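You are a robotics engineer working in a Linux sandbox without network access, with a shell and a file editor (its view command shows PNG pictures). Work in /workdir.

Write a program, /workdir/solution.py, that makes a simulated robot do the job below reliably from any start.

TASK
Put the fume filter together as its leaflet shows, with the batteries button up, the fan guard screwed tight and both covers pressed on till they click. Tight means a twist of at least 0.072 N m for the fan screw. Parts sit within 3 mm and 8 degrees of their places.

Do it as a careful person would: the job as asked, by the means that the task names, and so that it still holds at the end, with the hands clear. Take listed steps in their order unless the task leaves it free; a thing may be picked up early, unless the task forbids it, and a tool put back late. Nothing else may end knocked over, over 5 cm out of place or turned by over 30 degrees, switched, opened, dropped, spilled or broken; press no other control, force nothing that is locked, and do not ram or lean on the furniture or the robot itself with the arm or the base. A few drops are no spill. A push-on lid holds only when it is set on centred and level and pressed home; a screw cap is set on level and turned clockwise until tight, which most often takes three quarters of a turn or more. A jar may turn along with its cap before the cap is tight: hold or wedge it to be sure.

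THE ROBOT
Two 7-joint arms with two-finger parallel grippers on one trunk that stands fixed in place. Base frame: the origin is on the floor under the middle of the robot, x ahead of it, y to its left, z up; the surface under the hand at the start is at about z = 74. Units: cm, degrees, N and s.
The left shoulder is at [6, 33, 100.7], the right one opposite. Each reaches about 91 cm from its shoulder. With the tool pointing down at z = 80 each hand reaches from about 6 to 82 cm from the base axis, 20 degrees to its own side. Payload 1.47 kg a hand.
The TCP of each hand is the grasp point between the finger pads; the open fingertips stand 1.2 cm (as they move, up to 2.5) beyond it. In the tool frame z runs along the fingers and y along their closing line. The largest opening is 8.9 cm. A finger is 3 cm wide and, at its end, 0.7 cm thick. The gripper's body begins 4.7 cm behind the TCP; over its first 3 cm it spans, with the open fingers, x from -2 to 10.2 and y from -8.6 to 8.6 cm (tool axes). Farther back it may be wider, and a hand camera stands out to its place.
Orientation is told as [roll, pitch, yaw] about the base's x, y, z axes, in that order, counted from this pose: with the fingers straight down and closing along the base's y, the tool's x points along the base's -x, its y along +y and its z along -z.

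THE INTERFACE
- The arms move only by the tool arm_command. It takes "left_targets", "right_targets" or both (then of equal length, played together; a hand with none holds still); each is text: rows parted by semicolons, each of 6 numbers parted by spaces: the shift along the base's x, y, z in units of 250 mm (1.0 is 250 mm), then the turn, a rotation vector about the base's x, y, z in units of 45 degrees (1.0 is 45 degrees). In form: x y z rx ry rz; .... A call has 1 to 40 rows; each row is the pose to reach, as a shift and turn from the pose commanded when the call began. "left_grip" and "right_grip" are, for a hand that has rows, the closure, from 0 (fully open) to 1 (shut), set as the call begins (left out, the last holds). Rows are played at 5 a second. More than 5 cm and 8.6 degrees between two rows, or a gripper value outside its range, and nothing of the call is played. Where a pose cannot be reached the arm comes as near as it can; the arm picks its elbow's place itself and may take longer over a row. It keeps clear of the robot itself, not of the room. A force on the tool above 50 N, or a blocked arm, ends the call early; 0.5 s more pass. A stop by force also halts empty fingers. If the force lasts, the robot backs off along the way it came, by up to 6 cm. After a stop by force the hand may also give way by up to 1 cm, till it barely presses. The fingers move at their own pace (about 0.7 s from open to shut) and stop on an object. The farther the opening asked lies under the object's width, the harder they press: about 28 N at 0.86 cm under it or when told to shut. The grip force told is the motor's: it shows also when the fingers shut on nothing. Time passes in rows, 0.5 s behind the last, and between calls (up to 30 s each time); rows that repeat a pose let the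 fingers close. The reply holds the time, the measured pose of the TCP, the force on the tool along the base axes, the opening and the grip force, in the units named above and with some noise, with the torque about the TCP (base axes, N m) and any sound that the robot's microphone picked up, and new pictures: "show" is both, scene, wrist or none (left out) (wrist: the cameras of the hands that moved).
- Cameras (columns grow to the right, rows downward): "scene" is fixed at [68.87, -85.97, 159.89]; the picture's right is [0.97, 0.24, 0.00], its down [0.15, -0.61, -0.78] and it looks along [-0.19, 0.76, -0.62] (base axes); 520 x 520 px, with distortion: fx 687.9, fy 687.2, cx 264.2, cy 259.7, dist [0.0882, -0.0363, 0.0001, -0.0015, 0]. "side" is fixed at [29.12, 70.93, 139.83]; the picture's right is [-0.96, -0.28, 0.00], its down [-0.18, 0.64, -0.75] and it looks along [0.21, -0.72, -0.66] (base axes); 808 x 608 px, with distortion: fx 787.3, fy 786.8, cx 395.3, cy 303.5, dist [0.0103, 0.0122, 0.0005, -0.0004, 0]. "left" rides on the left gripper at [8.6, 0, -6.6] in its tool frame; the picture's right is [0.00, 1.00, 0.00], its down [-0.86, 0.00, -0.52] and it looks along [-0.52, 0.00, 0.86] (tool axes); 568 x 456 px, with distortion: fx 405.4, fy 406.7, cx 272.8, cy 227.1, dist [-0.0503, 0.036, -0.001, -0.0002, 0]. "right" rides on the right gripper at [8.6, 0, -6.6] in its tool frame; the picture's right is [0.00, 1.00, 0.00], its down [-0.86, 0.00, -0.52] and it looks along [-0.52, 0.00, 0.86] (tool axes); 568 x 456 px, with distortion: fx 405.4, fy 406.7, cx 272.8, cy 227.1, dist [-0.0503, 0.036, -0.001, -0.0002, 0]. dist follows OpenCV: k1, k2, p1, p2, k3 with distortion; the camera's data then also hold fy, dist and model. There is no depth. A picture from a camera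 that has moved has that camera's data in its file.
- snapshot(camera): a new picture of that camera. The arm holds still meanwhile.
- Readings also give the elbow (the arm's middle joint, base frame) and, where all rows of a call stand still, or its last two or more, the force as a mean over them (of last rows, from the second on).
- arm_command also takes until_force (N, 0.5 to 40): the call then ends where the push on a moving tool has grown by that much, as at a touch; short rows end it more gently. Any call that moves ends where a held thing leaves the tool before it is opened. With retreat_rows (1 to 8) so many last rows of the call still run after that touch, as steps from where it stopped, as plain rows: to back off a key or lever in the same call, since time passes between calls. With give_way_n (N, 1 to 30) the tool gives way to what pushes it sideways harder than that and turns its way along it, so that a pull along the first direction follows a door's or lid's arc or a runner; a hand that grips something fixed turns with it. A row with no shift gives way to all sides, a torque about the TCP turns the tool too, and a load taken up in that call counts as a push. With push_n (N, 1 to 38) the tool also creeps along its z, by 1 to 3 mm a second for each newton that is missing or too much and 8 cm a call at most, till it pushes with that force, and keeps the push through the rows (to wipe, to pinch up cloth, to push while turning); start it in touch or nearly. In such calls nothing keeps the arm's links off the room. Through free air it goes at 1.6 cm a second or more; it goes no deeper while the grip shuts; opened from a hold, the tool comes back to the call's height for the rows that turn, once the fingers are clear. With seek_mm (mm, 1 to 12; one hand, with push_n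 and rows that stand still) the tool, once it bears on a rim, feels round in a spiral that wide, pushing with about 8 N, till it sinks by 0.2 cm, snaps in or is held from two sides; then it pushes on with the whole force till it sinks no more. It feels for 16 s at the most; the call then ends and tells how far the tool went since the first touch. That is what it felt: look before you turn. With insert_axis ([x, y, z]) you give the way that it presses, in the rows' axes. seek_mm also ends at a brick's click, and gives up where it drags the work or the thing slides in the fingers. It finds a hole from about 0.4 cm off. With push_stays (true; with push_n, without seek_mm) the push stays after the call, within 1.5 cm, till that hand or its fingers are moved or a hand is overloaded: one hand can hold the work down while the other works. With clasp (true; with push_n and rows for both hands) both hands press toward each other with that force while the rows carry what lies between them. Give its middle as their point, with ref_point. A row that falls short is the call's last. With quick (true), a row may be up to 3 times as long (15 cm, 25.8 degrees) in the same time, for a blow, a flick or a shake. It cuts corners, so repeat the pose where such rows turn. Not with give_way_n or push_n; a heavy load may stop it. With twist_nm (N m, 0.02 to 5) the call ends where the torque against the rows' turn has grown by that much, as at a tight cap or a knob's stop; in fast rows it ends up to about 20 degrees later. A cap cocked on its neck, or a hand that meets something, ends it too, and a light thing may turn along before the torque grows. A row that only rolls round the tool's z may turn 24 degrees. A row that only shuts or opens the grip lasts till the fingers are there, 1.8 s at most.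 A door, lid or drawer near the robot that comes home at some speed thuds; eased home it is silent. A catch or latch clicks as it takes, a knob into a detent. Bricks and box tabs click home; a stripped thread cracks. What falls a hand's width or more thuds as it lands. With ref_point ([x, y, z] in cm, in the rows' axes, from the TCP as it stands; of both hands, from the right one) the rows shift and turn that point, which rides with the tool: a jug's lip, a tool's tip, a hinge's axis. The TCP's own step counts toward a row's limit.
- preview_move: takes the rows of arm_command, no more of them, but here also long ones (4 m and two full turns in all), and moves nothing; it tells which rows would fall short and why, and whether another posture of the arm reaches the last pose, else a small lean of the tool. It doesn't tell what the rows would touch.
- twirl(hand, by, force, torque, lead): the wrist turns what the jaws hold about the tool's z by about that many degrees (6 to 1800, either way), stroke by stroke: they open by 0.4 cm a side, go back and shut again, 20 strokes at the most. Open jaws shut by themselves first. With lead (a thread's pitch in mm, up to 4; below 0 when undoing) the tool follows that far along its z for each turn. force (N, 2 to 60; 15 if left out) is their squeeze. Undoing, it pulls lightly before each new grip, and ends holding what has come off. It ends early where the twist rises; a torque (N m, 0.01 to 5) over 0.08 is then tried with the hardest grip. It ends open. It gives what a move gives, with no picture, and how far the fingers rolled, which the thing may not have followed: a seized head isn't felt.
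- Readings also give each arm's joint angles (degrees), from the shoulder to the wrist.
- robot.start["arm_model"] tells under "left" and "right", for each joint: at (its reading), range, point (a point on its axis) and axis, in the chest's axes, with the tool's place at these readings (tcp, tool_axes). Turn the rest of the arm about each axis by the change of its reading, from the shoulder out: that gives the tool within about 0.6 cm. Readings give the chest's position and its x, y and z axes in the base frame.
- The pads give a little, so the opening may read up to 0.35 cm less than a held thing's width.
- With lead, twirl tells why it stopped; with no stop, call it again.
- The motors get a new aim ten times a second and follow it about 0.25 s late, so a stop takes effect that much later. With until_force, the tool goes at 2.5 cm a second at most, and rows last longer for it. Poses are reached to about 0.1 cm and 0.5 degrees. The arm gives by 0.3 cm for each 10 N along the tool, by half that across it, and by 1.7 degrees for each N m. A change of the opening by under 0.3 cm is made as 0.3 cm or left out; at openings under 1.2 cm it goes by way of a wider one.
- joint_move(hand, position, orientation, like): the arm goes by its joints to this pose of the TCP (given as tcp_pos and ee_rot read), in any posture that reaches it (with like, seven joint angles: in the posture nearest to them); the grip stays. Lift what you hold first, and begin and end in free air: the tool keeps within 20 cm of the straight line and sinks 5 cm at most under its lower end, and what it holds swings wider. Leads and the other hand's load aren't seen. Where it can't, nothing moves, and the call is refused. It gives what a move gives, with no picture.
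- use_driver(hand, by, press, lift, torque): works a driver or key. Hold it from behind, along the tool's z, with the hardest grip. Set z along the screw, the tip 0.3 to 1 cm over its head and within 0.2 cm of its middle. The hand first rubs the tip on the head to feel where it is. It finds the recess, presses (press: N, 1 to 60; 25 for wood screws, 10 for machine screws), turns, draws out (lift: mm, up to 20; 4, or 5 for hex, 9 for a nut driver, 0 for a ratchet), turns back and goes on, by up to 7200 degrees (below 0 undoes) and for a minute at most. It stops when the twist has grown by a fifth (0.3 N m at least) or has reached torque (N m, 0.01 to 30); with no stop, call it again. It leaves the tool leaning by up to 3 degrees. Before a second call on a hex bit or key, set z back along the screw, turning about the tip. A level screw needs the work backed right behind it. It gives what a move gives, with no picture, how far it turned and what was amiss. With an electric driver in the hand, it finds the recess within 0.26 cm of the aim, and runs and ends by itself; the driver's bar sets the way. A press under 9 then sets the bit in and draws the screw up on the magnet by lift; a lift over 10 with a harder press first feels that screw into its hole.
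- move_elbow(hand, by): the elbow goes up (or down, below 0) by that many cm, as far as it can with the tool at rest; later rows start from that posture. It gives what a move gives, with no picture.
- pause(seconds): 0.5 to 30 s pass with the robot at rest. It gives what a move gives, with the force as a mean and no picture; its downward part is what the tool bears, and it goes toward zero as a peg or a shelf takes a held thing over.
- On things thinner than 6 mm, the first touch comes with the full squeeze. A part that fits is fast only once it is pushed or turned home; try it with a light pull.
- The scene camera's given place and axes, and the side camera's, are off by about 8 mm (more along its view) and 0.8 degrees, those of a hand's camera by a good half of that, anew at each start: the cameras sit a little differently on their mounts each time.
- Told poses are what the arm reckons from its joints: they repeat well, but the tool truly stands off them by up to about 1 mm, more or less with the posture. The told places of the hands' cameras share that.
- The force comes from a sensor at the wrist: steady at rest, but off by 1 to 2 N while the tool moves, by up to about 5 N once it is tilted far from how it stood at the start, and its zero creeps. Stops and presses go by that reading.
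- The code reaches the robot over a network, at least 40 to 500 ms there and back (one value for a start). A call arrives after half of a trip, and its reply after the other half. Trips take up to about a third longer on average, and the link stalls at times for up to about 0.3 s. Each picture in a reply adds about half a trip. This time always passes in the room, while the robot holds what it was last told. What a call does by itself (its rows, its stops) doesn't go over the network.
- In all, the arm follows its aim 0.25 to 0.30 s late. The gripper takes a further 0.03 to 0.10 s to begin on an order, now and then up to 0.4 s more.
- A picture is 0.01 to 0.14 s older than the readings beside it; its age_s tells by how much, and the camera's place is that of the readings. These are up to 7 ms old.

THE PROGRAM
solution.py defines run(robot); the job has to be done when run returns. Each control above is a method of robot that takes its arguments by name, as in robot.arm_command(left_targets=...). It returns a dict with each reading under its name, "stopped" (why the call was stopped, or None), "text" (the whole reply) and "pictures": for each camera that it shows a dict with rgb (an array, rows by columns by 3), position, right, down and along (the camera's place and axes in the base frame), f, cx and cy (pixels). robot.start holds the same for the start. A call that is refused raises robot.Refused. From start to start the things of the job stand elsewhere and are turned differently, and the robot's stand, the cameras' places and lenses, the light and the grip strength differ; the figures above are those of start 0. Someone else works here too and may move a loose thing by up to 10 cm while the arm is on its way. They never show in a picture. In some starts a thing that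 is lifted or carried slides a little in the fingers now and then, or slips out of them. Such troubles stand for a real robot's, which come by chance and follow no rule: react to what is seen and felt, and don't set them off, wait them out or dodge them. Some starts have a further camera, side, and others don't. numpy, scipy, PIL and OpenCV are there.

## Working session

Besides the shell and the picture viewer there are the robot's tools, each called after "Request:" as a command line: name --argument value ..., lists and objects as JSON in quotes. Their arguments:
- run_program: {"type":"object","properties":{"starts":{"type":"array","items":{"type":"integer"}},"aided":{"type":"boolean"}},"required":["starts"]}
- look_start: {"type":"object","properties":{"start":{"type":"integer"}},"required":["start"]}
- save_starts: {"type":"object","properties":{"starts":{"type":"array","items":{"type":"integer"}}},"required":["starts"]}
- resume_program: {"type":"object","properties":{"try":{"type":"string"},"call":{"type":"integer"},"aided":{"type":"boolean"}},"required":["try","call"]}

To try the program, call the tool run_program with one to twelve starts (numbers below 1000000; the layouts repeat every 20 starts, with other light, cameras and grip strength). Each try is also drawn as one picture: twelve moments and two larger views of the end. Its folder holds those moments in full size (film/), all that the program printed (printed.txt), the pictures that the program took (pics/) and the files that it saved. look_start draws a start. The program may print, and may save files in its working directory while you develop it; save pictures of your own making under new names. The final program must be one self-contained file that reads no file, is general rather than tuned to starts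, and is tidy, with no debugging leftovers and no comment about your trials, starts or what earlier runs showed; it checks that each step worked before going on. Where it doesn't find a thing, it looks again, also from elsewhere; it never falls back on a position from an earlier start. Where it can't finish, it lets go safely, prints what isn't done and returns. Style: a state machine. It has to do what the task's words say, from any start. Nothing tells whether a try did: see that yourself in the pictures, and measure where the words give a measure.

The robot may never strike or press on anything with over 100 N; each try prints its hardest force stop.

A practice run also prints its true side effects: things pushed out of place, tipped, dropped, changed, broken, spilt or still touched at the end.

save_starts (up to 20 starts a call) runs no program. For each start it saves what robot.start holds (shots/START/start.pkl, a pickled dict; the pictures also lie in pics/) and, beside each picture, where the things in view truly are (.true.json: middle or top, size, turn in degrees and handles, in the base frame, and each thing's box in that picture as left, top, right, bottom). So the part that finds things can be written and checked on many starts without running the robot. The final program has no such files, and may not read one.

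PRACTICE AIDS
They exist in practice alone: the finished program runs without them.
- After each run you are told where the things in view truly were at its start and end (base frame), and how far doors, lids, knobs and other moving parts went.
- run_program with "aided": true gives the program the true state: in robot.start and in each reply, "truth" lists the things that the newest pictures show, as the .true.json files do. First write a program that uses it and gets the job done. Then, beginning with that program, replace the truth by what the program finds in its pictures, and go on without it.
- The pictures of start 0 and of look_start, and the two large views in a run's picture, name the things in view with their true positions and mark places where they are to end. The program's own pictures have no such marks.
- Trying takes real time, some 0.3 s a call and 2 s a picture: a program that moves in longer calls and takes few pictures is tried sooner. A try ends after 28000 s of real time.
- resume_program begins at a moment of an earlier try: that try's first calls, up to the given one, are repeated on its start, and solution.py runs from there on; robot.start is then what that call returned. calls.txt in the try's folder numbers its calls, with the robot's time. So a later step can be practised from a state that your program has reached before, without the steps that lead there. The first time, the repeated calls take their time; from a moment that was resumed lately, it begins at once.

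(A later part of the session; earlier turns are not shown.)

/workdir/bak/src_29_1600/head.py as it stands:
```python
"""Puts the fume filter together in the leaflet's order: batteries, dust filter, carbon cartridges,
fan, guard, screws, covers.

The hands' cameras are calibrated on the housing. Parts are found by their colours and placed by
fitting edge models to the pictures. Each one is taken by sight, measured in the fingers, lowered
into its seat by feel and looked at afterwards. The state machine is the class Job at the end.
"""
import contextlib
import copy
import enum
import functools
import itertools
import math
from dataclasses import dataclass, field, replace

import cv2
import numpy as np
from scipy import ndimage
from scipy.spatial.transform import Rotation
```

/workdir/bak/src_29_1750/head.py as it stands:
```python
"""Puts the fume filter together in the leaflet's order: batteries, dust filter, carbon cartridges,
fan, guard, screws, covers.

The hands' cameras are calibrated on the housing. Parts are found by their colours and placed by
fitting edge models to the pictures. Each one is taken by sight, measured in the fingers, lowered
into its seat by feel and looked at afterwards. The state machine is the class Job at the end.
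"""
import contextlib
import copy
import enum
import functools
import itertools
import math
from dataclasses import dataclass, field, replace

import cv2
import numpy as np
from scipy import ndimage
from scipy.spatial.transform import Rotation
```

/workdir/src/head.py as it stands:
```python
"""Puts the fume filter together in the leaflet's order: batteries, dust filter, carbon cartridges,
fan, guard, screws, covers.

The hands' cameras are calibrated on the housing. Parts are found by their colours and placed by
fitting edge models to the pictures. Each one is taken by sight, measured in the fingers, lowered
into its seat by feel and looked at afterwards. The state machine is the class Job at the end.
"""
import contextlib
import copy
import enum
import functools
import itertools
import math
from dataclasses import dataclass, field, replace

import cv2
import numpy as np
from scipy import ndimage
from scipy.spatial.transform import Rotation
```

```bash
cd /workdir; ls; ls bak; cp -r src bak/src_29_2040; wc -l src/*.py; cat tmp/build.py; cat tmp/x_stress.py
```

```text
bak
pics
runs
shots
solution.py
src
start0
tmp
solution_final_1440.py
src_282039
src_28_1956
src_28_2215
src_28_2230
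src_28_2400
src_29_0050
src_29_0100
src_29_0330
src_29_0510
src_29_0900
src_29_1015
src_29_1130
src_29_1400
src_29_1440
src_29_1600
src_29_1750
   160 src/a_geometry.py
   109 src/b_robot_model.py
   370 src/c_vision.py
   272 src/d_things.py
   119 src/e_calibration.py
   475 src/f_search.py
   328 src/g_planning.py
   321 src/h_arm.py
    20 src/head.py
   608 src/i_job.py
  2782 total
"""build.py final | dev [run call] [extra.py]"""
import glob,sys
src='\n\n\n'.join(open(f).read().strip('\n') for f in ['/workdir/src/head.py']+sorted(glob.glob('/workdir/src/[a-z]_*.py')))+'\n\n\n'
args=sys.argv[2:]
if sys.argv[1]=='final':
    src=''.join(l for l in src.splitlines(True) if '#DEV' not in l)
else:
    src+=open('/workdir/tmp/dev.py').read()
    for f in [a for a in args if a.endswith('.py')]: src+=open(f).read()
    args=[a for a in args if not a.endswith('.py')]
    if args: src+=f'RESUME = ({args[0]!r}, {args[1]})\n'
open('/workdir/solution.py','w').write(src.rstrip()+'\n')
compile(src,'solution.py','exec'); print(len(src.splitlines()),'lines')
import random
RND = random.Random()
DROPPED = {}
JOB = [None]
_follow = Arm.follow
def follow(self, legs):
    job = JOB[0]
    key = (id(next((s for s in job.steps if not s.part), None)), bool(job.detour))
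    poses = [pose for leg in legs for pose in leg + leg[-1:]]
    if not (job.rig.part and self.gripped) or key in DROPPED or len(poses) < 6 or job.part.kind is not job.step.kind:
        return _follow(self, legs)
    DROPPED[key] = 1
    if RND.random() > (0.85 if job.part.kind in (DRIVER,) else 0.65): return _follow(self, legs)
    n = max(1, min(36, int((len(poses) - 3) * RND.random() ** 1.3)))
    self.play(poses[:n]); w = self.width
    self.gripped = None
    self.play(poses[n:n + 3], min(OPEN, w + 0.6))
    note("DROP", job.part.kind.name, six(inverse(job.world.housing) @ job.rig.held))
    raise Trouble("the part has left the fingers")
Arm.follow = follow
_cp = checkpoint
def checkpoint(job):
    if JOB[0] is None: RND.seed(str(job.robot.start["right_tcp_pos"]) + str(job.robot.start["pictures"]["scene"]["position"]) + SALT)
    JOB[0] = job
    if job.state is State.FINISH and job.step and job.calibrated and not job.rig.part:
        step = next(s for s in job.steps if not s.part); note("SKIP", step.kind.name); print("SKIP", step.kind.name, CALLS[0])
        group = (FAN, GUARD, SCREW, DRIVER)
        gone = [s for s in job.steps if s is step or (not s.part and step.kind in group and s.kind in group)]
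        job.steps = [s for s in job.steps if s not in gone]
        for p in [job.part] + job.world.lying_on_housing():
            if p: p.fitted = True
        job.setbacks, job.survey_due, job.state, job.part, job.detour, job.world.in_doubt, job.redone = 0, 3, State.PLAN, None, None, False, 0
    _cp(job)
_inspect = Job.inspect
LAST = [None]
_snap = Arm.look
def look(self):
    r = self.robot.snapshot(camera=self.hand); LAST[0] = (LAST[0] or [])[-3:] + [r.get("truth") or []]
    view = View(r["pictures"][self.hand], self.told, self.width, self.mount); view.name = CALLS[0]; return view
Arm.look = look
def inspect(self, part, *a, **k):
    ok = _inspect(self, part, *a, **k)
    word = {"yellow filter": "yellow", "carbon cartridge": "carbon", "battery": "green battery", "fan": "filter fan", "blue cover": "blue", "green cover": "battery cover", "screw": "fan screw"}.get(part.kind.name, part.kind.name)
    ts = [t for T in LAST[0] or [] for t in T if word in t["name"] and (part.kind is not BATTERY or "cover" not in t["name"])]
    t = min(ts[::-1], key=lambda t: round(np.linalg.norm(t["centre"] - part.pose[:3, 3]), 1), default=None)
    if t: note("TRUE", ok, part.kind.name, "off", round(float(np.linalg.norm(t["centre"] - part.pose[:3, 3])), 1), "tilt", t.get("tilt"), "mine", round(angle_between(part.pose[:3, 2], Z)), place(inverse(self.world.housing), t["centre"]).round(1))
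    else: note("TRUE", ok, part.kind.name, "not in view")
    return ok
Job.inspect = inspect
MOST_SETBACKS = 8
SALT = "a"
```

```bash
cd /workdir; cat src/head.py src/g_planning.py src/h_arm.py | head -c 29900
```

```text
"""Puts the fume filter together in the leaflet's order: batteries, dust filter, carbon cartridges,
fan, guard, screws, covers.

The hands' cameras are calibrated on the housing. Parts are found by their colours and placed by
fitting edge models to the pictures. Each one is taken by sight, measured in the fingers, lowered
into its seat by feel and looked at afterwards. The state machine is the class Job at the end.
"""
import contextlib
import copy
import enum
import functools
import itertools
import math
from dataclasses import dataclass, field, replace

import cv2
import numpy as np
from scipy import ndimage
from scipy.spatial.transform import Rotation

# --------------------------------------------------------------------------- planning

TRAVEL_HEIGHT = 6.7  # over the board: clear of any part that stands on it
CARRYING_STEP = 3.0  # from one row to the next


class Space:
    """The room that one hand has among the things."""

    def __init__(self, world, hand, without=None):
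        self.world, self.hand = world, hand
        self.things = world.things(without) + world.obstacles
        if not any(part.kind is DRIVER for part in world.parts):
            self.things += DRIVER.boxes.at(world.housing @ STAND)
        self.solids = self.things + (BENCH_BOXES + UNSEEN_BOXES).at(world.housing) + TRUNK
        self.bulky = self.things + OTHER_SHOULDER[hand].grown(3)

    def room(self, tool, width, load=Boxes(), enough=1.0):
        """The gap that hand, load and arm keep beyond their margins; -inf out of reach."""
        reached = posture(self.hand, tool)
        if reached is None:
            return -math.inf
        width = round(width, 1)
        room = (finger_boxes(width) + load).at(tool).gap(self.things, enough)
        if room > 0:
            room = min(room, hand_boxes(width).at(tool).gap(self.solids, enough + 0.4) - 0.4)
        if room > 0:
            room = min(room, arm_boxes(reached[1], tool).gap(self.bulky, enough + 1) - 1)
        return room

    def room_along(self, poses, width, load=Boxes()):
        room = 1.0
        for pose in poses:
            room = min(room, self.room(pose, width, load))
            if room <= 0:
                break
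        return room

    def arc(self, start, end, count):
        """So many poses on the tool's way from start to end when the joints turn evenly."""
        first, last = (posture(self.hand, pose)[0] for pose in (start, end))
        return [forward(self.hand, first + share * (last - first))[0] for share in np.arange(1, count + 1) / count]

    def between(self, start, end):
        """Poses on the straight way from start to end, turning as the joints would;
        None where the arm cannot follow them."""
        if any(posture(self.hand, pose) is None for pose in (start, end)):
            return None
        count = math.ceil(max(distance(start, end) / CARRYING_STEP, 1e-6))
        while True:
            poses = [placed_at(turned, shifted[:3, 3]) for turned, shifted
                     in zip(self.arc(start, end, count)[:-1], straight(start, end, count))] + [end]
            swing = max(swivel(a, b) for a, b in zip([start] + poses, poses))
            if swing < 8:
                break
            count = math.ceil(count * swing / 7.5)
        postures = [posture(self.hand, pose) for pose in [start] + poses]
        if any(reached is None for reached in postures):
            return None
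        return poses if np.abs(np.diff([angles for angles, _ in postures], axis=0)).max() < 30 else None

    def swings(self, start, leg, width):
        """As few poses of a leg as will do when the joints swing from each to the next."""
        arc, half = self.arc(start, leg[-1], len(leg)), len(leg) // 2
        if not half or (min(pose[2, 3] for pose in arc) > min(start[2, 3], leg[-1][2, 3]) - 0.8
                        and max(map(distance, arc, leg)) < 14
                        and self.room_along(arc, width) > 0.7 * self.room_along(leg, width)):
            return leg[-1:]
        return self.swings(start, leg[:half], width) + self.swings(leg[half - 1], leg[half:], width)

    def route(self, start, end, width, load=Boxes()):
        """Legs of poses that lead from start to end over the things, or None."""
        if posture(self.hand, end) is None:
            return None
        wanted = 0.7 * max(0.01, min(self.room(pose, width, load) for pose in (start, end)))
        shoulder = np.array([6.0, 33 * SIDE[self.hand], 0.0])
        low = [(finger_boxes(round(width, 1)) + load).at(pose).corners()[..., 2].min()
               for pose in (start, end)]
        ways = sorted(itertools.product((0, 3, 6, 10, 15), (0, 4, 9, 16), [0]), key=sum)
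        for rise, back, ramp_share in [(0, 0, 0.6), (0, 0, 0.3)] * len(load.middles[:1]) + ways:
            level = self.world.level(BOARD_TOP + TRAVEL_HEIGHT + rise)
            stops = [raised(pose, max(0.0, level - under)) for pose, under in zip((start, end), low)]
            stops = [shift(*back * unit((shoulder - pose[:3, 3]) * (1, 0.5, 0))) @ pose for pose in stops]
            stops[0] = shift(*ramp_share * (end - start)[:2, 3]) @ stops[0]
            legs = [self.between(a, b) for a, b in zip([start] + stops, stops + [end])
                    if not np.allclose(a, b, atol=1e-3)]
            if None not in legs and all(self.room_along(leg, width, load) >= wanted for leg in legs):
                return legs
        return None


def straight(start, end, count):
    """So many poses on the shortest way from start to end, the last at end."""
    spin, way = rotation_vector(end @ inverse(start)), end[:3, 3] - start[:3, 3]
    return [placed_at(nudge(np.r_[0, 0, 0, spin * share]) @ start, start[:3, 3] + way * share)
            for share in np.arange(1, count + 1) / count]


def squared(kind, hold):
    """How a part at this pose in the tool ends up once the pads have centred and aligned it."""
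    own = np.abs(hold[1, :3]).argmax()
    across = kind.is_round and abs(hold[1, 2]) < 0.75
    old = hold[:3, 2 if kind.is_round else own]
    new = old * (1, 0, 1) if across else Y * np.sign(old[1])
    point = place(hold, HEAD * Z * (kind is SCREW and across))
    return shift(*point * (1, 0, 1)) @ turn(np.cross(old, new) + 1e-12, angle_between(old, new)) @ shift(*-point) @ hold


@dataclass
class Transfer:
    """How one hand takes a part and puts it somewhere."""
    hand: str
    part: Part
    grip: Grip
    pose: np.ndarray  # the part's pose, or a turn of it that looks the same
    take: np.ndarray  # the tool's pose when the fingers shut
    opening: float
    cost: float
    goal: np.ndarray = None  # where the part is to be let go, in the housing's frame

    @property
    def hold(self):
        return squared(self.part.kind, inverse(self.take) @ self.pose)


class Planner:
    """Finds grips and places for one part."""

    def __init__(self, world, part, tools):
        self.world, self.part, self.kind, self.tools = world, part, part.kind, tools
        self.spaces = {hand: Space(world, hand, part) for hand in HANDS}
        self.ground = world.lying(part) + BENCH_BOXES.at(world.housing)

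    def deepest(self, pose, grip, floor=None):
        """How deep the fingers may go on the part at a pose before they meet the floor under it."""
        tool, width = pose @ grip.tool(0), round(grip.width, 1)
        if tool[2, 2] > -0.3:
            return -math.inf
        tips = place(tool, tip_corners(width))
        gap = (tips[:, 2] - (floor or self.ground.tops(tips))).min()
        return min(grip.most, (gap - (0.0 if self.kind is SCREW else 0.17)) / -tool[2, 2])

    def hover(self, take, opening):
        """The tool's pose from which the part is looked at first."""
        hover = take @ shift(z=-6.5)
        lowest = finger_boxes(round(opening, 1)).at(hover).corners()[..., 2].min()
        return raised(hover, max(0.0, self.world.level(BOARD_TOP + TRAVEL_HEIGHT) - lowest))

    def room_to_take(self, hand, take, width, opening):
        space = self.spaces[hand]
        return min(space.room_along([take] + straight(take, self.hover(take, opening), 3), opening),
                   0.2 + space.room_along([take, raised(take, 3.0)], width))

    def effort(self, hand, pose):
        """A cost for poses far from where the hand is, near the end of its reach, or tried in vain."""
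        angles = posture(hand, pose)[0]
        tight = np.clip(1 - np.minimum(angles - JOINT_RANGE[:, 0], JOINT_RANGE[:, 1] - angles) / 15, 0, 1)
        now = self.tools[hand]
        vain = sum(0.3 + (distance(pose, tried.take) < 1.5 and swivel(pose, tried.take) < 20)
                   for tried in self.world.mishaps if tried.hand == hand)
        return 0.6 * tight.sum() + min(distance(pose, now), 10) / 60 + min(swivel(pose, now), 90) / 300 + vain

    def taking(self, hand, pose, grip, most):
        """The best way to take the part at a pose with a grip, at most so deep; None if there is none."""
        ways = []
        if self.kind.is_round and abs(pose[2, 2]) < 0.99:
            pose = frame(pose[:3, 2], np.cross(Z, pose[:3, 2]), pose[:3, 3])
        for variant in (pose @ spin for spin in self.kind.turns):
            roll = abs(variant[2] @ grip.pose[:, 1])
            if roll > (0.3 if self.kind.is_round else 0.45):
                continue
            depth = min(most, self.deepest(variant, grip))
            if depth < grip.least:
                continue
            take = variant @ grip.tool(depth)
            sideways, across, _ = np.abs(place(inverse(take) @ variant, self.kind.hull)).T
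            span = 2 * across[sideways < 2.5].max()
            for spare in (1.8, 0.9):
                opening = min(OPEN, max(grip.width, span) + spare)
                room = self.room_to_take(hand, take, grip.width, opening)
                if room > 0.2:
                    cost = grip.cost + 2.8 - room - spare + most - depth + 3 * roll + self.effort(hand, take)
                    ways.append(Transfer(hand, self.part, grip, variant, take, opening, cost))
                if room > 0.2 or room == -math.inf:
                    break
        return cheapest(ways)

    def putting(self, transfer, goals):
        """The transfer with the best of the goals, or None where the hand has no room at any."""
        space, hold, width, ways = self.spaces[transfer.hand], transfer.hold, transfer.grip.width, []
        for goal in goals:
            put = goal @ inverse(hold)
            above = straight(put, raised(put, min(3.5 + self.kind.size[2], 8.0)), 3)
            room = min(space.room(put, width), space.room_along([put] + above, min(OPEN, width + 0.7)))
            if room > 0.08:
                ways.append(replace(transfer, goal=inverse(self.world.housing) @ goal,
                                    cost=transfer.cost + 1 - room + self.effort(transfer.hand, put) / 2))
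        return cheapest(ways)

    def takings(self, pose, grips, goal, floor):
        """For each grip and hand, the best way to take the part at a pose for a goal over a floor."""
        for grip in sorted(grips, key=lambda grip: grip.cost):
            most = self.deepest(goal, grip, self.world.level(floor))
            if most >= grip.least:
                yield from filter(None, (self.taking(hand, pose, grip, most) for hand in HANDS))

    def fitting(self, step, pose=None):
        """The best transfer straight to a step's seat, or None."""
        goal = self.world.housing @ raised(step.seat, step.fall)
        goals = [goal @ spin for spin in self.kind.turns if spin[2, 2] > 0]
        takings = self.takings(self.part.pose if pose is None else pose,
                               [grip for grip in self.kind.grips if grip.fits], goal, step.floor)
        return cheapest(self.putting(transfer, goals) for transfer in takings)

    def pointing(self, hand, point, hold):
        """The tool's pose that has the driver's tip at a point: upright if the arm reaches that,
        else leaning a little; None if it does not reach there."""
        inward = np.cross(point - (6, 33 * SIDE[hand], 0), Z)
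        for lean in range(9):
            attitude = turn(inward, lean) @ facing(hand, 90)
            pose = placed_at(attitude, point - attitude[:3, :3] @ place(hold, DRIVER_TIP * Z))
            if self.spaces[hand].room_along([pose, raised(pose, 2.5)], DRIVER.size[1]) > 0:
                return pose
        return None

    def driving(self, screws):
        """The best way to take the driver from behind, by a hand that reaches these screws; or None."""
        ways, points = [], [place(screw, (over - SCREW_TIP) * Z) for screw in screws for over in (0.7, 2.1)]
        for hand, grip in itertools.product(HANDS, (grip for grip in DRIVER.grips if grip.tilt < 1)):
            transfer = self.part.pose[2, 2] > 0.98 and self.taking(hand, self.part.pose, grip, grip.most)
            poses = [self.pointing(hand, point, transfer.hold) for point in points] if transfer else [None]
            if all(pose is not None for pose in poses):
                lean = max(angle_between(pose[:3, 2], -Z) for pose in poses)
                ways.append(replace(transfer, cost=transfer.cost + lean, goal=STAND))
        return cheapest(ways)

    def spots(self, rest):
        """Free places on the board for the part in a rest, the roomiest near the housing first."""
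        things, found, spots = self.spaces["right"].things, [], []
        probe = Boxes.rod(0.5, 0.2, 3.0)
        reach = np.linalg.norm(place(rest, self.kind.hull)[:, :2], axis=1).max()
        for x, y in itertools.product(range(-27, 28, 3), range(-18, 8, 3)):
            spot = self.world.housing @ shift(x, y, BOARD_TOP)
            room = probe.at(spot).gap(things, 9.0) - reach
            if room > 0.6:
                found.append((math.hypot(x, y + 12) / 6 - min(room, 4.5), spot))
        for _, spot in sorted(found, key=lambda entry: entry[0]):
            if all(distance(spot, other) > 5 for other in spots):
                spots.append(spot)
        return spots[:8]

    def turned(self, spot, rest):
        """The part's poses on a spot, in a rest."""
        return [spot @ turn(Z, yaw) @ self.kind.resting(rest) for yaw in range(0, 360, 30)]

    def prospect(self, step, spot, pose):
        """What the next transfer would cost from a pose on a spot: from a handy rest to the seat, else to a
        rest that is nearer upright."""
        if abs(pose[2, 2] - self.kind.rests[0][2, 2]) < 0.5:
            transfer = self.fitting(step, pose)
        else:
            groups = [self.turned(spot, rest) for rest in self.kind.rests if 0.5 < rest[2, 2] - pose[2, 2] < 1.5]
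            transfer = first(self.putting(transfer, goals) for goals in groups
                             for transfer in self.takings(pose, self.kind.grips, goals[0], BOARD_TOP))
        return transfer.cost if transfer else math.inf

    def placings(self, step, rest):
        """For each free spot, the poses in a rest in which the part would be good to be had there."""
        period = 12 if abs(rest[2, 2]) < 0.99 else 1 if self.kind.is_round else 6
        for spot in self.spots(rest):
            poses = self.turned(spot, rest)
            costs = [self.prospect(step, spot, pose) for pose in poses[:period]]
            good = [pose for pose, cost in zip(poses, itertools.cycle(costs)) if cost < min(costs) + 0.5]
            if good:
                yield good

    def staging(self, step):
        """A transfer to a free place from which the part is better to be had, or None."""
        board = raised(self.world.housing, BOARD_TOP)
        for grips, rest in itertools.product((self.kind.grips, self.kind.spares), self.kind.rests):
            takings = list(self.takings(self.part.pose, grips, board @ self.kind.resting(rest), BOARD_TOP))
            takings = sorted(takings, key=lambda transfer: transfer.cost)[:60]
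            for goals in self.placings(step, rest) if takings else ():
                puttings = filter(None, (self.putting(transfer, goals) for transfer in takings))
                if transfer := cheapest(itertools.islice(puttings, 6)):
                    return transfer
        return None

    def touches(self):
        """Poses of the tool with the shut fingertips on the part's top, and how awkward each is."""
        points, boxes = place(self.part.pose, self.kind.hull), self.part.boxes
        top = points[points[:, 2] > points[:, 2].max() - 0.15].mean(0)
        leans = [UPRIGHT] + [turn(axis, lean) for lean in (14, 28) for axis in compass(8)]
        for lean, yaw, offset in itertools.product(leans, range(0, 360, 30), (0 * X, X, -X, 0.4 * Y, -0.4 * Y)):
            pose = placed_at(lean @ turn(Z, yaw) @ DOWN, top) @ shift(*offset - fingertip(0) * Z)
            while finger_boxes(0).at(pose).gap(boxes) < -0.05:
                pose = raised(pose, 0.1)
            if finger_boxes(0).at(pose).gap(self.ground) > 0.1:
                yield pose, swivel(lean, UPRIGHT) / 30 + 0.5 * offset.any()

    def dragging(self):
        """The best way to drag the part toward more room, by the shut fingertips on its top; or None."""
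        core, paths, drags = self.part.boxes.grown(-0.15), [], []
        outward = unit(self.part.pose[:3, 3] - place(self.world.housing, (0, -12, BOARD_TOP)))
        for way in compass(16):
            path = [shift(*share * way * (1.5 if self.kind.is_round else 3.0)) for share in (0, 0.1, 0.3, 0.6, 1)]
            gaps = [core.at(moved).gap(self.ground, 0.05) for moved in path]
            if min(gaps) > gaps[0] - 0.04:
                paths.append((outward @ way - 2 * core.at(path[-1]).gap(self.spaces["right"].things), path))
        for (touch, awkward), hand in itertools.product(self.touches(), HANDS):
            space = self.spaces[hand]
            room = space.room_along([touch, raised(touch, 3)], 0)
            for cost, path in sorted(paths, key=lambda entry: entry[0]) if room > 0.1 else ():
                if space.room_along([moved @ touch for moved in path[2:]], 0) > 0.1:
                    cost += awkward + self.effort(hand, touch) - room
                    drags.append(Transfer(hand, self.part, None, self.part.pose, touch, 0.0, cost,
                                          inverse(self.world.housing) @ path[-1] @ self.part.pose))
                    break
        return cheapest(drags)


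def first(transfers):
    return next(filter(None, transfers), None)


def cheapest(transfers):
    return min(filter(None, transfers), key=lambda transfer: transfer.cost, default=None)

# --------------------------------------------------------------------------- moving

class Arm:
    """One arm: keeps track of the commanded pose and moves by absolute poses."""

    def __init__(self, robot, hand):
        self.robot, self.hand, self.mount = robot, hand, Mount()
        self.reading = robot.start
        self.commanded = self.told
        self.gripped = None  # the opening at which the fingers stopped on a part
        self.sounds = ""

    def read(self, name):
        return self.reading[f"{self.hand}_{name}"]

    @property
    def told(self):
        pose = shift(*self.read("tcp_pos"))
        pose[:3, :3] = Rotation.from_euler("xyz", self.read("ee_rot"), degrees=True).as_matrix()
        return pose @ DOWN

    @property
    def tool(self):
        return self.mount.base @ self.told @ self.mount.tool

    @property
    def aim(self):
        return self.mount.base @ self.commanded @ self.mount.tool

    @property
    def width(self):
        return self.read("grip_width")

    def as_told(self, pose):
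        return inverse(self.mount.base) @ pose @ inverse(self.mount.tool)

    def call(self, control, **arguments):
        self.reading = getattr(self.robot, control)(**arguments)
        self.sounds += str(self.reading.get("heard") or "")
        if self.gripped and self.width < self.gripped - 0.3:
            self.gripped, self.commanded = None, self.told
            raise Trouble("the part has left the fingers")
        return self.reading["stopped"]

    def play(self, poses, opening=None, **options):
        """Plays poses as rows. Returns why the call was stopped, or None."""
        poses = [self.as_told(pose) for pose in poses]
        rows = [np.r_[(pose[:3, 3] - self.commanded[:3, 3]) / 25,
                      rotation_vector(pose @ inverse(self.commanded)) / 45] for pose in poses]
        options[f"{self.hand}_targets"] = ";".join(" ".join(f"{v:.6f}" for v in row) for row in rows)
        if opening is not None:
            options[f"{self.hand}_grip"] = float(np.clip(1 - opening / OPEN, 0, 1))
        stopped = self.call("arm_command", **options)
        strayed = stopped or distance(self.told, poses[-1]) > 1.5 or "push_n" in options
        self.commanded = self.told if strayed else poses[-1]
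        return stopped

    def glide(self, target, step=3.0, rest=0, **options):
        """Goes straight to a pose, step cm a row, and stays there for rest rows."""
        count = math.ceil(max(distance(target, self.aim) / step, swivel(target, self.aim) / 7, 1e-6))
        return self.play(straight(self.aim, target, min(count, 40 - rest)) + [target] * rest, **options)

    def follow(self, legs):
        """Plays the legs of a route, coming to rest at each corner."""
        poses = [pose for leg in legs for pose in leg + leg[-1:]]
        for first in range(0, len(poses), 40):
            stopped = self.play(poses[first:first + 40])
            if stopped:
                return stopped
        return None

    def steer(self, target, steps=3, **options):
        """Goes to a pose in a few calls, each making up for what the one before fell short."""
        for pose in straight(self.tool, target, steps):
            stopped = self.glide(pose @ inverse(self.tool) @ self.aim, 0.5, **options)
            if stopped:
                return stopped
        return None

    def feel(self, target, force, step=0.5):
        """Goes to a pose, or as far as a touch: a stop past which a further go does not get."""
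        for go in range(4):
            before = self.tool
            if not self.glide(target, step, until_force=force):
                return False
            if go and distance(before, self.tool) < 0.1:
                break
        return True

    def press(self, pushes):
        """Presses straight along the tool, ever harder, till something is heard to snap, and eases off.
        Returns whether it snapped."""
        if "snap" in self.sounds:
            return True
        for push in pushes:
            self.play([self.aim] * 8, push_n=push, give_way_n=2)
            if "snap" in self.sounds:
                break
        for less in (push / 2, 2):
            self.play([self.aim] * 8, push_n=less, give_way_n=1)
        return "snap" in self.sounds

    def unwind(self, slack):
        """Rests, and lets the tool turn the way that it is twisted, till that torque is back near a slack one."""
        self.play([self.aim] * 4)
        for _ in range(4):
            twist = self.read("wrist_torque")[2] - slack
            note("twist", twist)  #DEV
            if abs(twist) < 0.03:
                return
            self.play([self.aim @ turn(Z, -0.5 * np.sign(twist))] * 3)

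    def set_opening(self, opening):
        self.gripped = None
        self.play([self.aim], opening)

    def swing(self, target):
        """Goes by the joints to a pose in free air. Unlike rows, this ends in the posture that was planned."""
        told, reached = self.as_told(target), posture(self.hand, target)
        if reached is None:
            raise NoWay("the arm does not reach there")
        angles = Rotation.from_matrix((told @ inverse(DOWN))[:3, :3]).as_euler("xyz", degrees=True)
        stopped = self.call("joint_move", hand=self.hand, position=told[:3, 3].tolist(),
                            orientation=angles.tolist(), like=reached[0].tolist())
        self.commanded = self.told if stopped else told
        return stopped

    def look(self):
        return View(self.robot.snapshot(camera=self.hand)["pictures"][self.hand], self.told, self.width, self.mount)


GLANCES = ((0, 0), (90, 0), (90, 50), (180, 10), (45, 15), (135, 15), (90, 31), (0, 15), (45, -10))


def parked(hand):
    return placed_at(facing(hand, 60), (28, SIDE[hand] * 50, 105))


class Rig:
    """The two arms at the bench: one works while the other waits aside."""

    def __init__(self, robot, world):
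        self.world = world
        self.arms = {hand: Arm(robot, hand) for hand in HANDS}
        self.arm = self.arms["right"]
        self.part = self.hold = None  # the part in the fingers, and its pose in the tool
        self.hold_seen = False        # whether the last look bore that pose out

    @property
    def load(self):
        return self.part.kind.boxes.at(self.hold) if self.part else Boxes()

    @property
    def held(self):
        return self.arm.tool @ self.hold

    def use(self, hand):
        if hand != self.arm.hand:
            self.travel(parked(self.arm.hand))
            self.arm = self.arms[hand]

    def rise(self, more=0.0):
        """Goes straight up until the fingers and their load are over the parts."""
        lowest = (finger_boxes(round(self.arm.width, 1)) + self.load).at(self.arm.tool).corners()[..., 2].min()
        way = self.world.level(BOARD_TOP + TRAVEL_HEIGHT + more) - lowest
        if way > 0.1:
            self.arm.glide(raised(self.arm.aim, way), 2.0)

    def straighten(self):
        """Rows may have swung the elbow aside: it comes back high over the things, as the tool sinks meanwhile."""
        arm = self.arm
        usual = posture(arm.hand, arm.aim)
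        aside = 70.0 if usual is None else np.abs(usual[0] - arm.read("joint angles")).max()
        if aside > 12:
            self.rise(min(aside / 10, 7))
            with contextlib.suppress(arm.robot.Refused):
                arm.swing(arm.aim if posture(arm.hand, arm.aim) else parked(arm.hand))

    def travel(self, goal):
        """Goes to a pose over the things: with a load on a straight way, else by the joints."""
        arm, space = self.arm, Space(self.world, self.arm.hand, self.part)
        if not self.part:
            self.straighten()
        legs = space.route(arm.aim, goal, arm.width, self.load)
        if legs is None and not self.part:
            self.rise(5)
            arm.swing(parked(arm.hand))
            legs = space.route(arm.aim, goal, arm.width)
        if legs is None:
            raise NoWay("the arm finds no way")
        stopped = arm.follow(legs) if self.part else any(self.sweep(leg, space) for leg in legs)
        if stopped or distance(arm.tool, goal) > 0.8 or swivel(arm.tool, goal) > 3:
            raise Trouble("the arm was stopped on its way")

    def sweep(self, leg, space):
        """Goes along a leg by the joints; where that is refused, by rows. Returns whether it was stopped."""
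        arm = self.arm
        try:
            return any(arm.swing(pose) for pose in space.swings(arm.aim, leg, arm.width))
        except arm.robot.Refused:
            nearest = np.argmin([distance(pose, arm.aim) + swivel(pose, arm.aim) for pose in leg])
            return arm.glide(leg[nearest]) or arm.follow([leg[nearest:]])

    def outlook(self, hand, yaw, pitch, point, away):
        """A free pose from which the hand's camera sees a point from about so far; or None."""
        space = Space(self.world, hand)
        for more in range(0, 10, 2):
            pose = aimed_at(facing(hand, yaw, pitch), point, away + more)
            lowest = (finger_boxes(OPEN) + hand_boxes(OPEN)).at(pose).corners()[..., 2].min()
            if lowest > self.world.level(BOARD_TOP + TRAVEL_HEIGHT) and space.room(pose, OPEN) > 0.6:
                return pose
        return None

    def views_from(self, hand, poses):
        self.use(hand)
        views = []
        for pose in poses:
            with contextlib.suppress(NoWay):
                self.travel(pose)
                views.append(self.arm.look())
        return views

    def views_of(self, point, away=19):
        """Up to four views of a point from different sides, by the hand that is best placed for it."""
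        poses = {hand: [self.outlook(hand, yaw, pitch, point, away) for yaw, pitch in GLANCES] for hand in HANDS}
        hand = max(HANDS, key=lambda hand: 2 * sum(pose is not None for pose in poses[hand][:4])
                   + 1.5 * (hand == self.arm.hand) + SIDE[hand] * point[1] / 20)
        return self.views_from(hand, [pose for pose in poses[hand] if pose is not None][:4])

    def grasp(self, transfer):
        """Shuts the fingers on a part and checks that they hold it as planned."""
        arm, kind, width = self.arm, transfer.part.kind, transfer.grip.width
        hold = squared(kind, inverse(arm.tool) @ transfer.pose)
        arm.set_opening(0.0 if kind in (SCREW, DRIVER) else width - 0.9)
        least = width - 0.4 if kind is not SCREW else 0.8 if transfer.grip.fits else 0.35
        if not least < arm.width < width + (0.4 if kind is not SCREW or transfer.grip.fits else 1.5):
            arm.set_opening(transfer.opening)
            raise Trouble("the fingers missed the part")
        if kind is DRIVER and (arm.width > 3.27) != (abs(hold[1, 1]) > 0.7):  # its sides look much alike
            hold, transfer.goal = hold @ turn(Z, 90), transfer.goal @ turn(Z, 90)
        arm.gripped, self.part, self.hold = arm.width, transfer.part, hold

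    def driver_fit(self, views, guess):
        """The best fit of the held driver, which leans ever more between the pads as it works."""
        tool = views[-1].tool
        ray = frame(guess[:3, 3] - views[-1].eye, tool[:3, 1], tool[:3, 3])
        fits = [fit_pose(views, DRIVER.edges, ray @ shift(0.3 * k) @ turn(Y, lean) @ inverse(ray) @ guess,
                         (0.3, 0.03, 0.15, 0.2, 3, 6), NEAR, pivot=tool)
        
```

```bash
cd /workdir; cat src/head.py src/g_planning.py src/h_arm.py | tail -c +29901; cat tmp/dev.py
```

```text
        for k in range(-6, 7) for lean in (0, -4, 4, -8, 8)]
        return max(fits, key=lambda fit: fit.share_within(1.3))

    def screw_fit(self, views, guess):
        """The best fit of the held screw, moved only in the ways that the camera can tell."""
        from_above, head, found = abs(self.hold[2, 2]) > 0.98, guess @ shift(z=HEAD), []
        spreads = (0.15, 0.02, 0.02, 3, 2, 0.1) if from_above else (0.02, 0.02, 0.15, 3, 0.1, 0.1)
        for lean, along in itertools.product((0, -6, 6, -12, 12), (0, -0.2, 0.2)):
            start = head @ shift(*along * (X if from_above else Z)) @ turn(X, lean) @ shift(z=-HEAD)
            fit = fit_pose(views, SCREW.edges, start, spreads, NEAR[1:], pivot=head)
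            found.append((fit.share_within(1.3) - 0.004 * abs(lean) - 0.4 * abs(along), fit))
        return max(found, key=lambda entry: entry[0])[1]

    def block_fit(self, views, guess):
        """The best fit of any other held part: as it was gripped, unless it has plainly slid between the pads."""
        tool, edges, views = views[-1].tool, self.part.kind.edges, [view.opened() for view in views]
        fit = fit_pose(views, edges, guess, (0.1, 0.03, 0.015, 0.2, 0.3, 0.2), HELD,
                       pivot=tool @ shift(z=fingertip(self.arm.width) - 0.8))
        if fit.share_within(2) > 0.87:
            return fit
        ray, found = frame(guess[:3, 3] - views[-1].eye, tool[:3, 1], guess[:3, 3]), [(fit.share_within(2) + 0.05, fit)]
        for across, along, spin in itertools.product(0.3 * np.arange(-3, 4), (0, -0.2, 0.35), (0, -5, 5, -10, 10)):
            start = ray @ shift(across, 0, along) @ turn(Y, spin) @ inverse(ray) @ guess
            fit = fit_pose(views, edges, start, (0.3, 0.03, 0.075, 0.2, 0.5, 0.2), HELD, pivot=ray)
            found.append((fit.share_within(2) - 0.1 * distance(fit.pose, guess) - 0.015 * abs(spin), fit))
        note("slid?", round(found[0][0] - 0.05, 2), round(max(entry[0] for entry in found[1:]), 2))  #DEV
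        return max(found, key=lambda entry: entry[0])[1]

    def check_hold(self, views):
        """Measures how the part sits in the fingers."""
        tool, kind = views[-1].tool, self.part.kind
        fit = {DRIVER: self.driver_fit, SCREW: self.screw_fit}.get(kind, self.block_fit)(views, tool @ self.hold)
        note("hold", kind.name, (inverse(tool) @ fit.pose)[:3, 3], six(inverse(tool) @ fit.pose @ inverse(self.hold))[3:], (inverse(tool) @ fit.pose - self.hold)[:3, 3], round(fit.share, 2), fit.count); show(views[-1], kind.edges, fit.pose, "hold")  #DEV
        self.hold_seen = fit.share > 0.3
        if self.hold_seen:
            self.hold = inverse(tool) @ fit.pose

    def come_down(self, tool):
        """Brings the held part down to a pose of the tool, and checks its hold in two views that show it
        before different grounds. Returns the view from that pose."""
        self.travel(raised(tool, 2.5))
        above = self.arm.look()
        self.arm.glide(tool, 1.0, until_force=5)
        view = self.arm.look()
        self.check_hold([above.as_from(view), view])
        return view

    def carrying(self, pose, over=0.0):
        """The tool's pose that has the held part so far over a pose."""
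        return raised(pose, over) @ inverse(self.hold)

    def lower(self, pose, force, rim=0.0, beyond=0.3):
        """Lowers the held part to a little beyond a pose, or till it bears on something; it creeps
        past a rim that lies so far over the pose. Returns how far over the pose it ends."""
        for over, step in ((max(rim - 0.3, -beyond), 0.06), (-beyond, 0.3)):
            way = pose[2, 3] + over - self.held[2, 3]
            if way < -0.1 and self.arm.feel(raised(self.arm.aim, way), force, step):
                break
        note("lowered", six(shift(*-pose[:3, 3]) @ self.held @ inverse(pose) @ shift(*pose[:3, 3])))  #DEV
        return self.held[2, 3] - pose[2, 3]

    def lose(self):
        """Takes note that the held part has fallen: it lies somewhere under the hand."""
        floor = self.world.floor(self.held[None, :3, 3], self.part)[0]
        self.part.pose = raised(self.held, floor + 1 - self.held[2, 3])
        self.part = self.hold = None

    def release(self):
        self.part.pose = self.held
        self.arm.set_opening(np.clip(self.arm.width + 0.8, 1.8, OPEN))
        self.part = self.hold = None




import pickle, os, time, io
np.set_printoptions(precision=2, suppress=True, linewidth=200)
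LOG = None
T0 = time.time()
CALLS = [0]
def note(*words):
    global LOG
    if LOG is None: LOG = open('log.txt', 'a')
    print(*words, file=LOG, flush=True)
def six(pose):
    return np.r_[pose[:3, 3], rotation_vector(pose)].round(2)
class Spy:
    def __init__(self, robot): self.robot, self.start, self.Refused = robot, robot.start, robot.Refused
    def __getattr__(self, control):
        def call(**arguments):
            try: r = getattr(self.robot, control)(**arguments)
            except self.Refused as e:
                CALLS[0] += 1; note(f'  #{CALLS[0]} REFUSED {control}', str(e)[:200]); raise
            CALLS[0] += 1
            if control == 'snapshot':
                if r.get('truth'):
                    with open('truth.pkl', 'ab') as f: pickle.dump((CALLS[0], r['truth']), f)
                note(f'  #{CALLS[0]} look {arguments["camera"]}'); return r
            hand = arguments.get('hand') or ('left' if 'left_targets' in arguments else 'right')
            opts = {k.replace(hand + '_', ''): (round(float(v), 3) if isinstance(v, float) else v) for k, v in arguments.items() if not k.endswith('targets') and k not in ('position', 'orientation', 'like', 'hand')}
            rows = arguments.get(hand + '_targets', '').count(';') + 1
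            extra = {k: v for k, v in r.items() if not k.startswith(('left_', 'right_', 'chest', 'stopped', 'right ', 'left ')) and k not in ('time', 'text', 'pictures', 'truth') and v}
            g = lambda n: r[hand + '_' + n]
            note(f"  #{CALLS[0]} t={r['time']:.1f} {hand[0]} {control[:9]} n={rows} {opts} p={g('tcp_pos')} r={g('ee_rot')} f={g('force')} w={g('grip_width')} j={np.round(g('joint angles')).astype(int).tolist()}", (r['stopped'] or '').split(';')[0][10:], extra or '')
            return r
        return call
_look = Arm.look
def look(self):
    view = _look(self); view.name = CALLS[0]; return view
Arm.look = look
SHOWN = []
def show(view, edges, pose, label):
    m = find_marks(view, edges, pose, 2, view.fingers())
    with open('shown.pkl', 'ab') as f:
        pickle.dump((view.name, label, view.project(place(pose, m.points)).astype(np.float32), view.project(pose[:3, 3]), view.width, pose), f)
class Saver(pickle.Pickler):
    def persistent_id(self, o):
        if isinstance(o, Spy): return 'robot'
        if isinstance(o, Kind): return 'K' + o.name
        if any(o is r for r in RACK_STEPS): return 'R%d' % RACK_STEPS.index(o)
        if isinstance(o, State): return 'S' + o.name
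        if isinstance(o, type) and o.__name__ in globals() and o.__module__ == Job.__module__: return 'C' + o.__name__
class Loader(pickle.Unpickler):
    robot = None
    def persistent_load(self, p):
        if p == 'robot': return self.robot
        return {'R': lambda n: RACK_STEPS[int(n)], 'K': lambda n: [k for k in KINDS if k.name == n][0], 'S': lambda n: State[n], 'C': lambda n: globals()[n]}[p[0]](p[1:])
def checkpoint(job):
    note(f'== {job.state.name} @{CALLS[0]} {job.step.kind.name if job.step else ""} setbacks={job.setbacks} cpu={time.process_time():.0f} wall={time.time()-T0:.0f}')
    for arm in job.rig.arms.values(): arm.reading = {k: v for k, v in arm.reading.items() if k not in ('pictures', 'truth')}
    with open('states.pkl', 'ab') as f:
        b = io.BytesIO(); Saver(b).dump(job); pickle.dump((CALLS[0], job.state.name, b.getvalue()), f)
def load_job(folder, call, robot=None, name=None):
    with open(f'/workdir/runs/{folder}/states.pkl', 'rb') as f:
        while True:
            n, state, blob = pickle.load(f)
            if n == call and name in (None, state): break
    loader = Loader(io.BytesIO(blob)); loader.robot = robot
    return loader.load()
RESUME = None
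def run(robot):
    robot = Spy(robot)
    if RESUME:
        job = load_job(*RESUME[:2], robot); CALLS[0] = RESUME[1]
        job.rig.arm.reading = robot.start
    else:
        job = Job(robot)
    try: job.run()
    except Exception:
        import traceback; note(traceback.format_exc()); raise
    note('END', f'cpu={time.process_time():.0f}')
MOST_SETBACKS = 7
Job.redone, Job.survey_due, World.obstacles, World.in_doubt, Step.presses = 0, 3, Boxes(), False, 0
Job.detour = None
def tell(robot, arm, label):
    text = arm.reading['text'].split('chest axes')[1][60:]
    r = robot.snapshot(camera=arm.hand)
    out = [f"{t['name'][-5:]} {t['centre']} y{t['yaw']:.0f} t{t.get('tilt')}" for t in r.get('truth') or () if any(k in t['name'] for k in ('screw', 'housing')) and 'driver' not in t['name']]
    note(label, repr(text[:300]), '|', '; '.join(out))
def upgrade(job):
    for old, new in zip(job.steps, leaflet_steps()): old.slack, old.entry, old.seat, old.fall, old.holder = new.slack, new.entry, new.seat, new.fall, new.holder
    return job
_load_job = load_job
def load_job(*a, **k): return upgrade(_load_job(*a, **k))
Mount.lens = LENS
```

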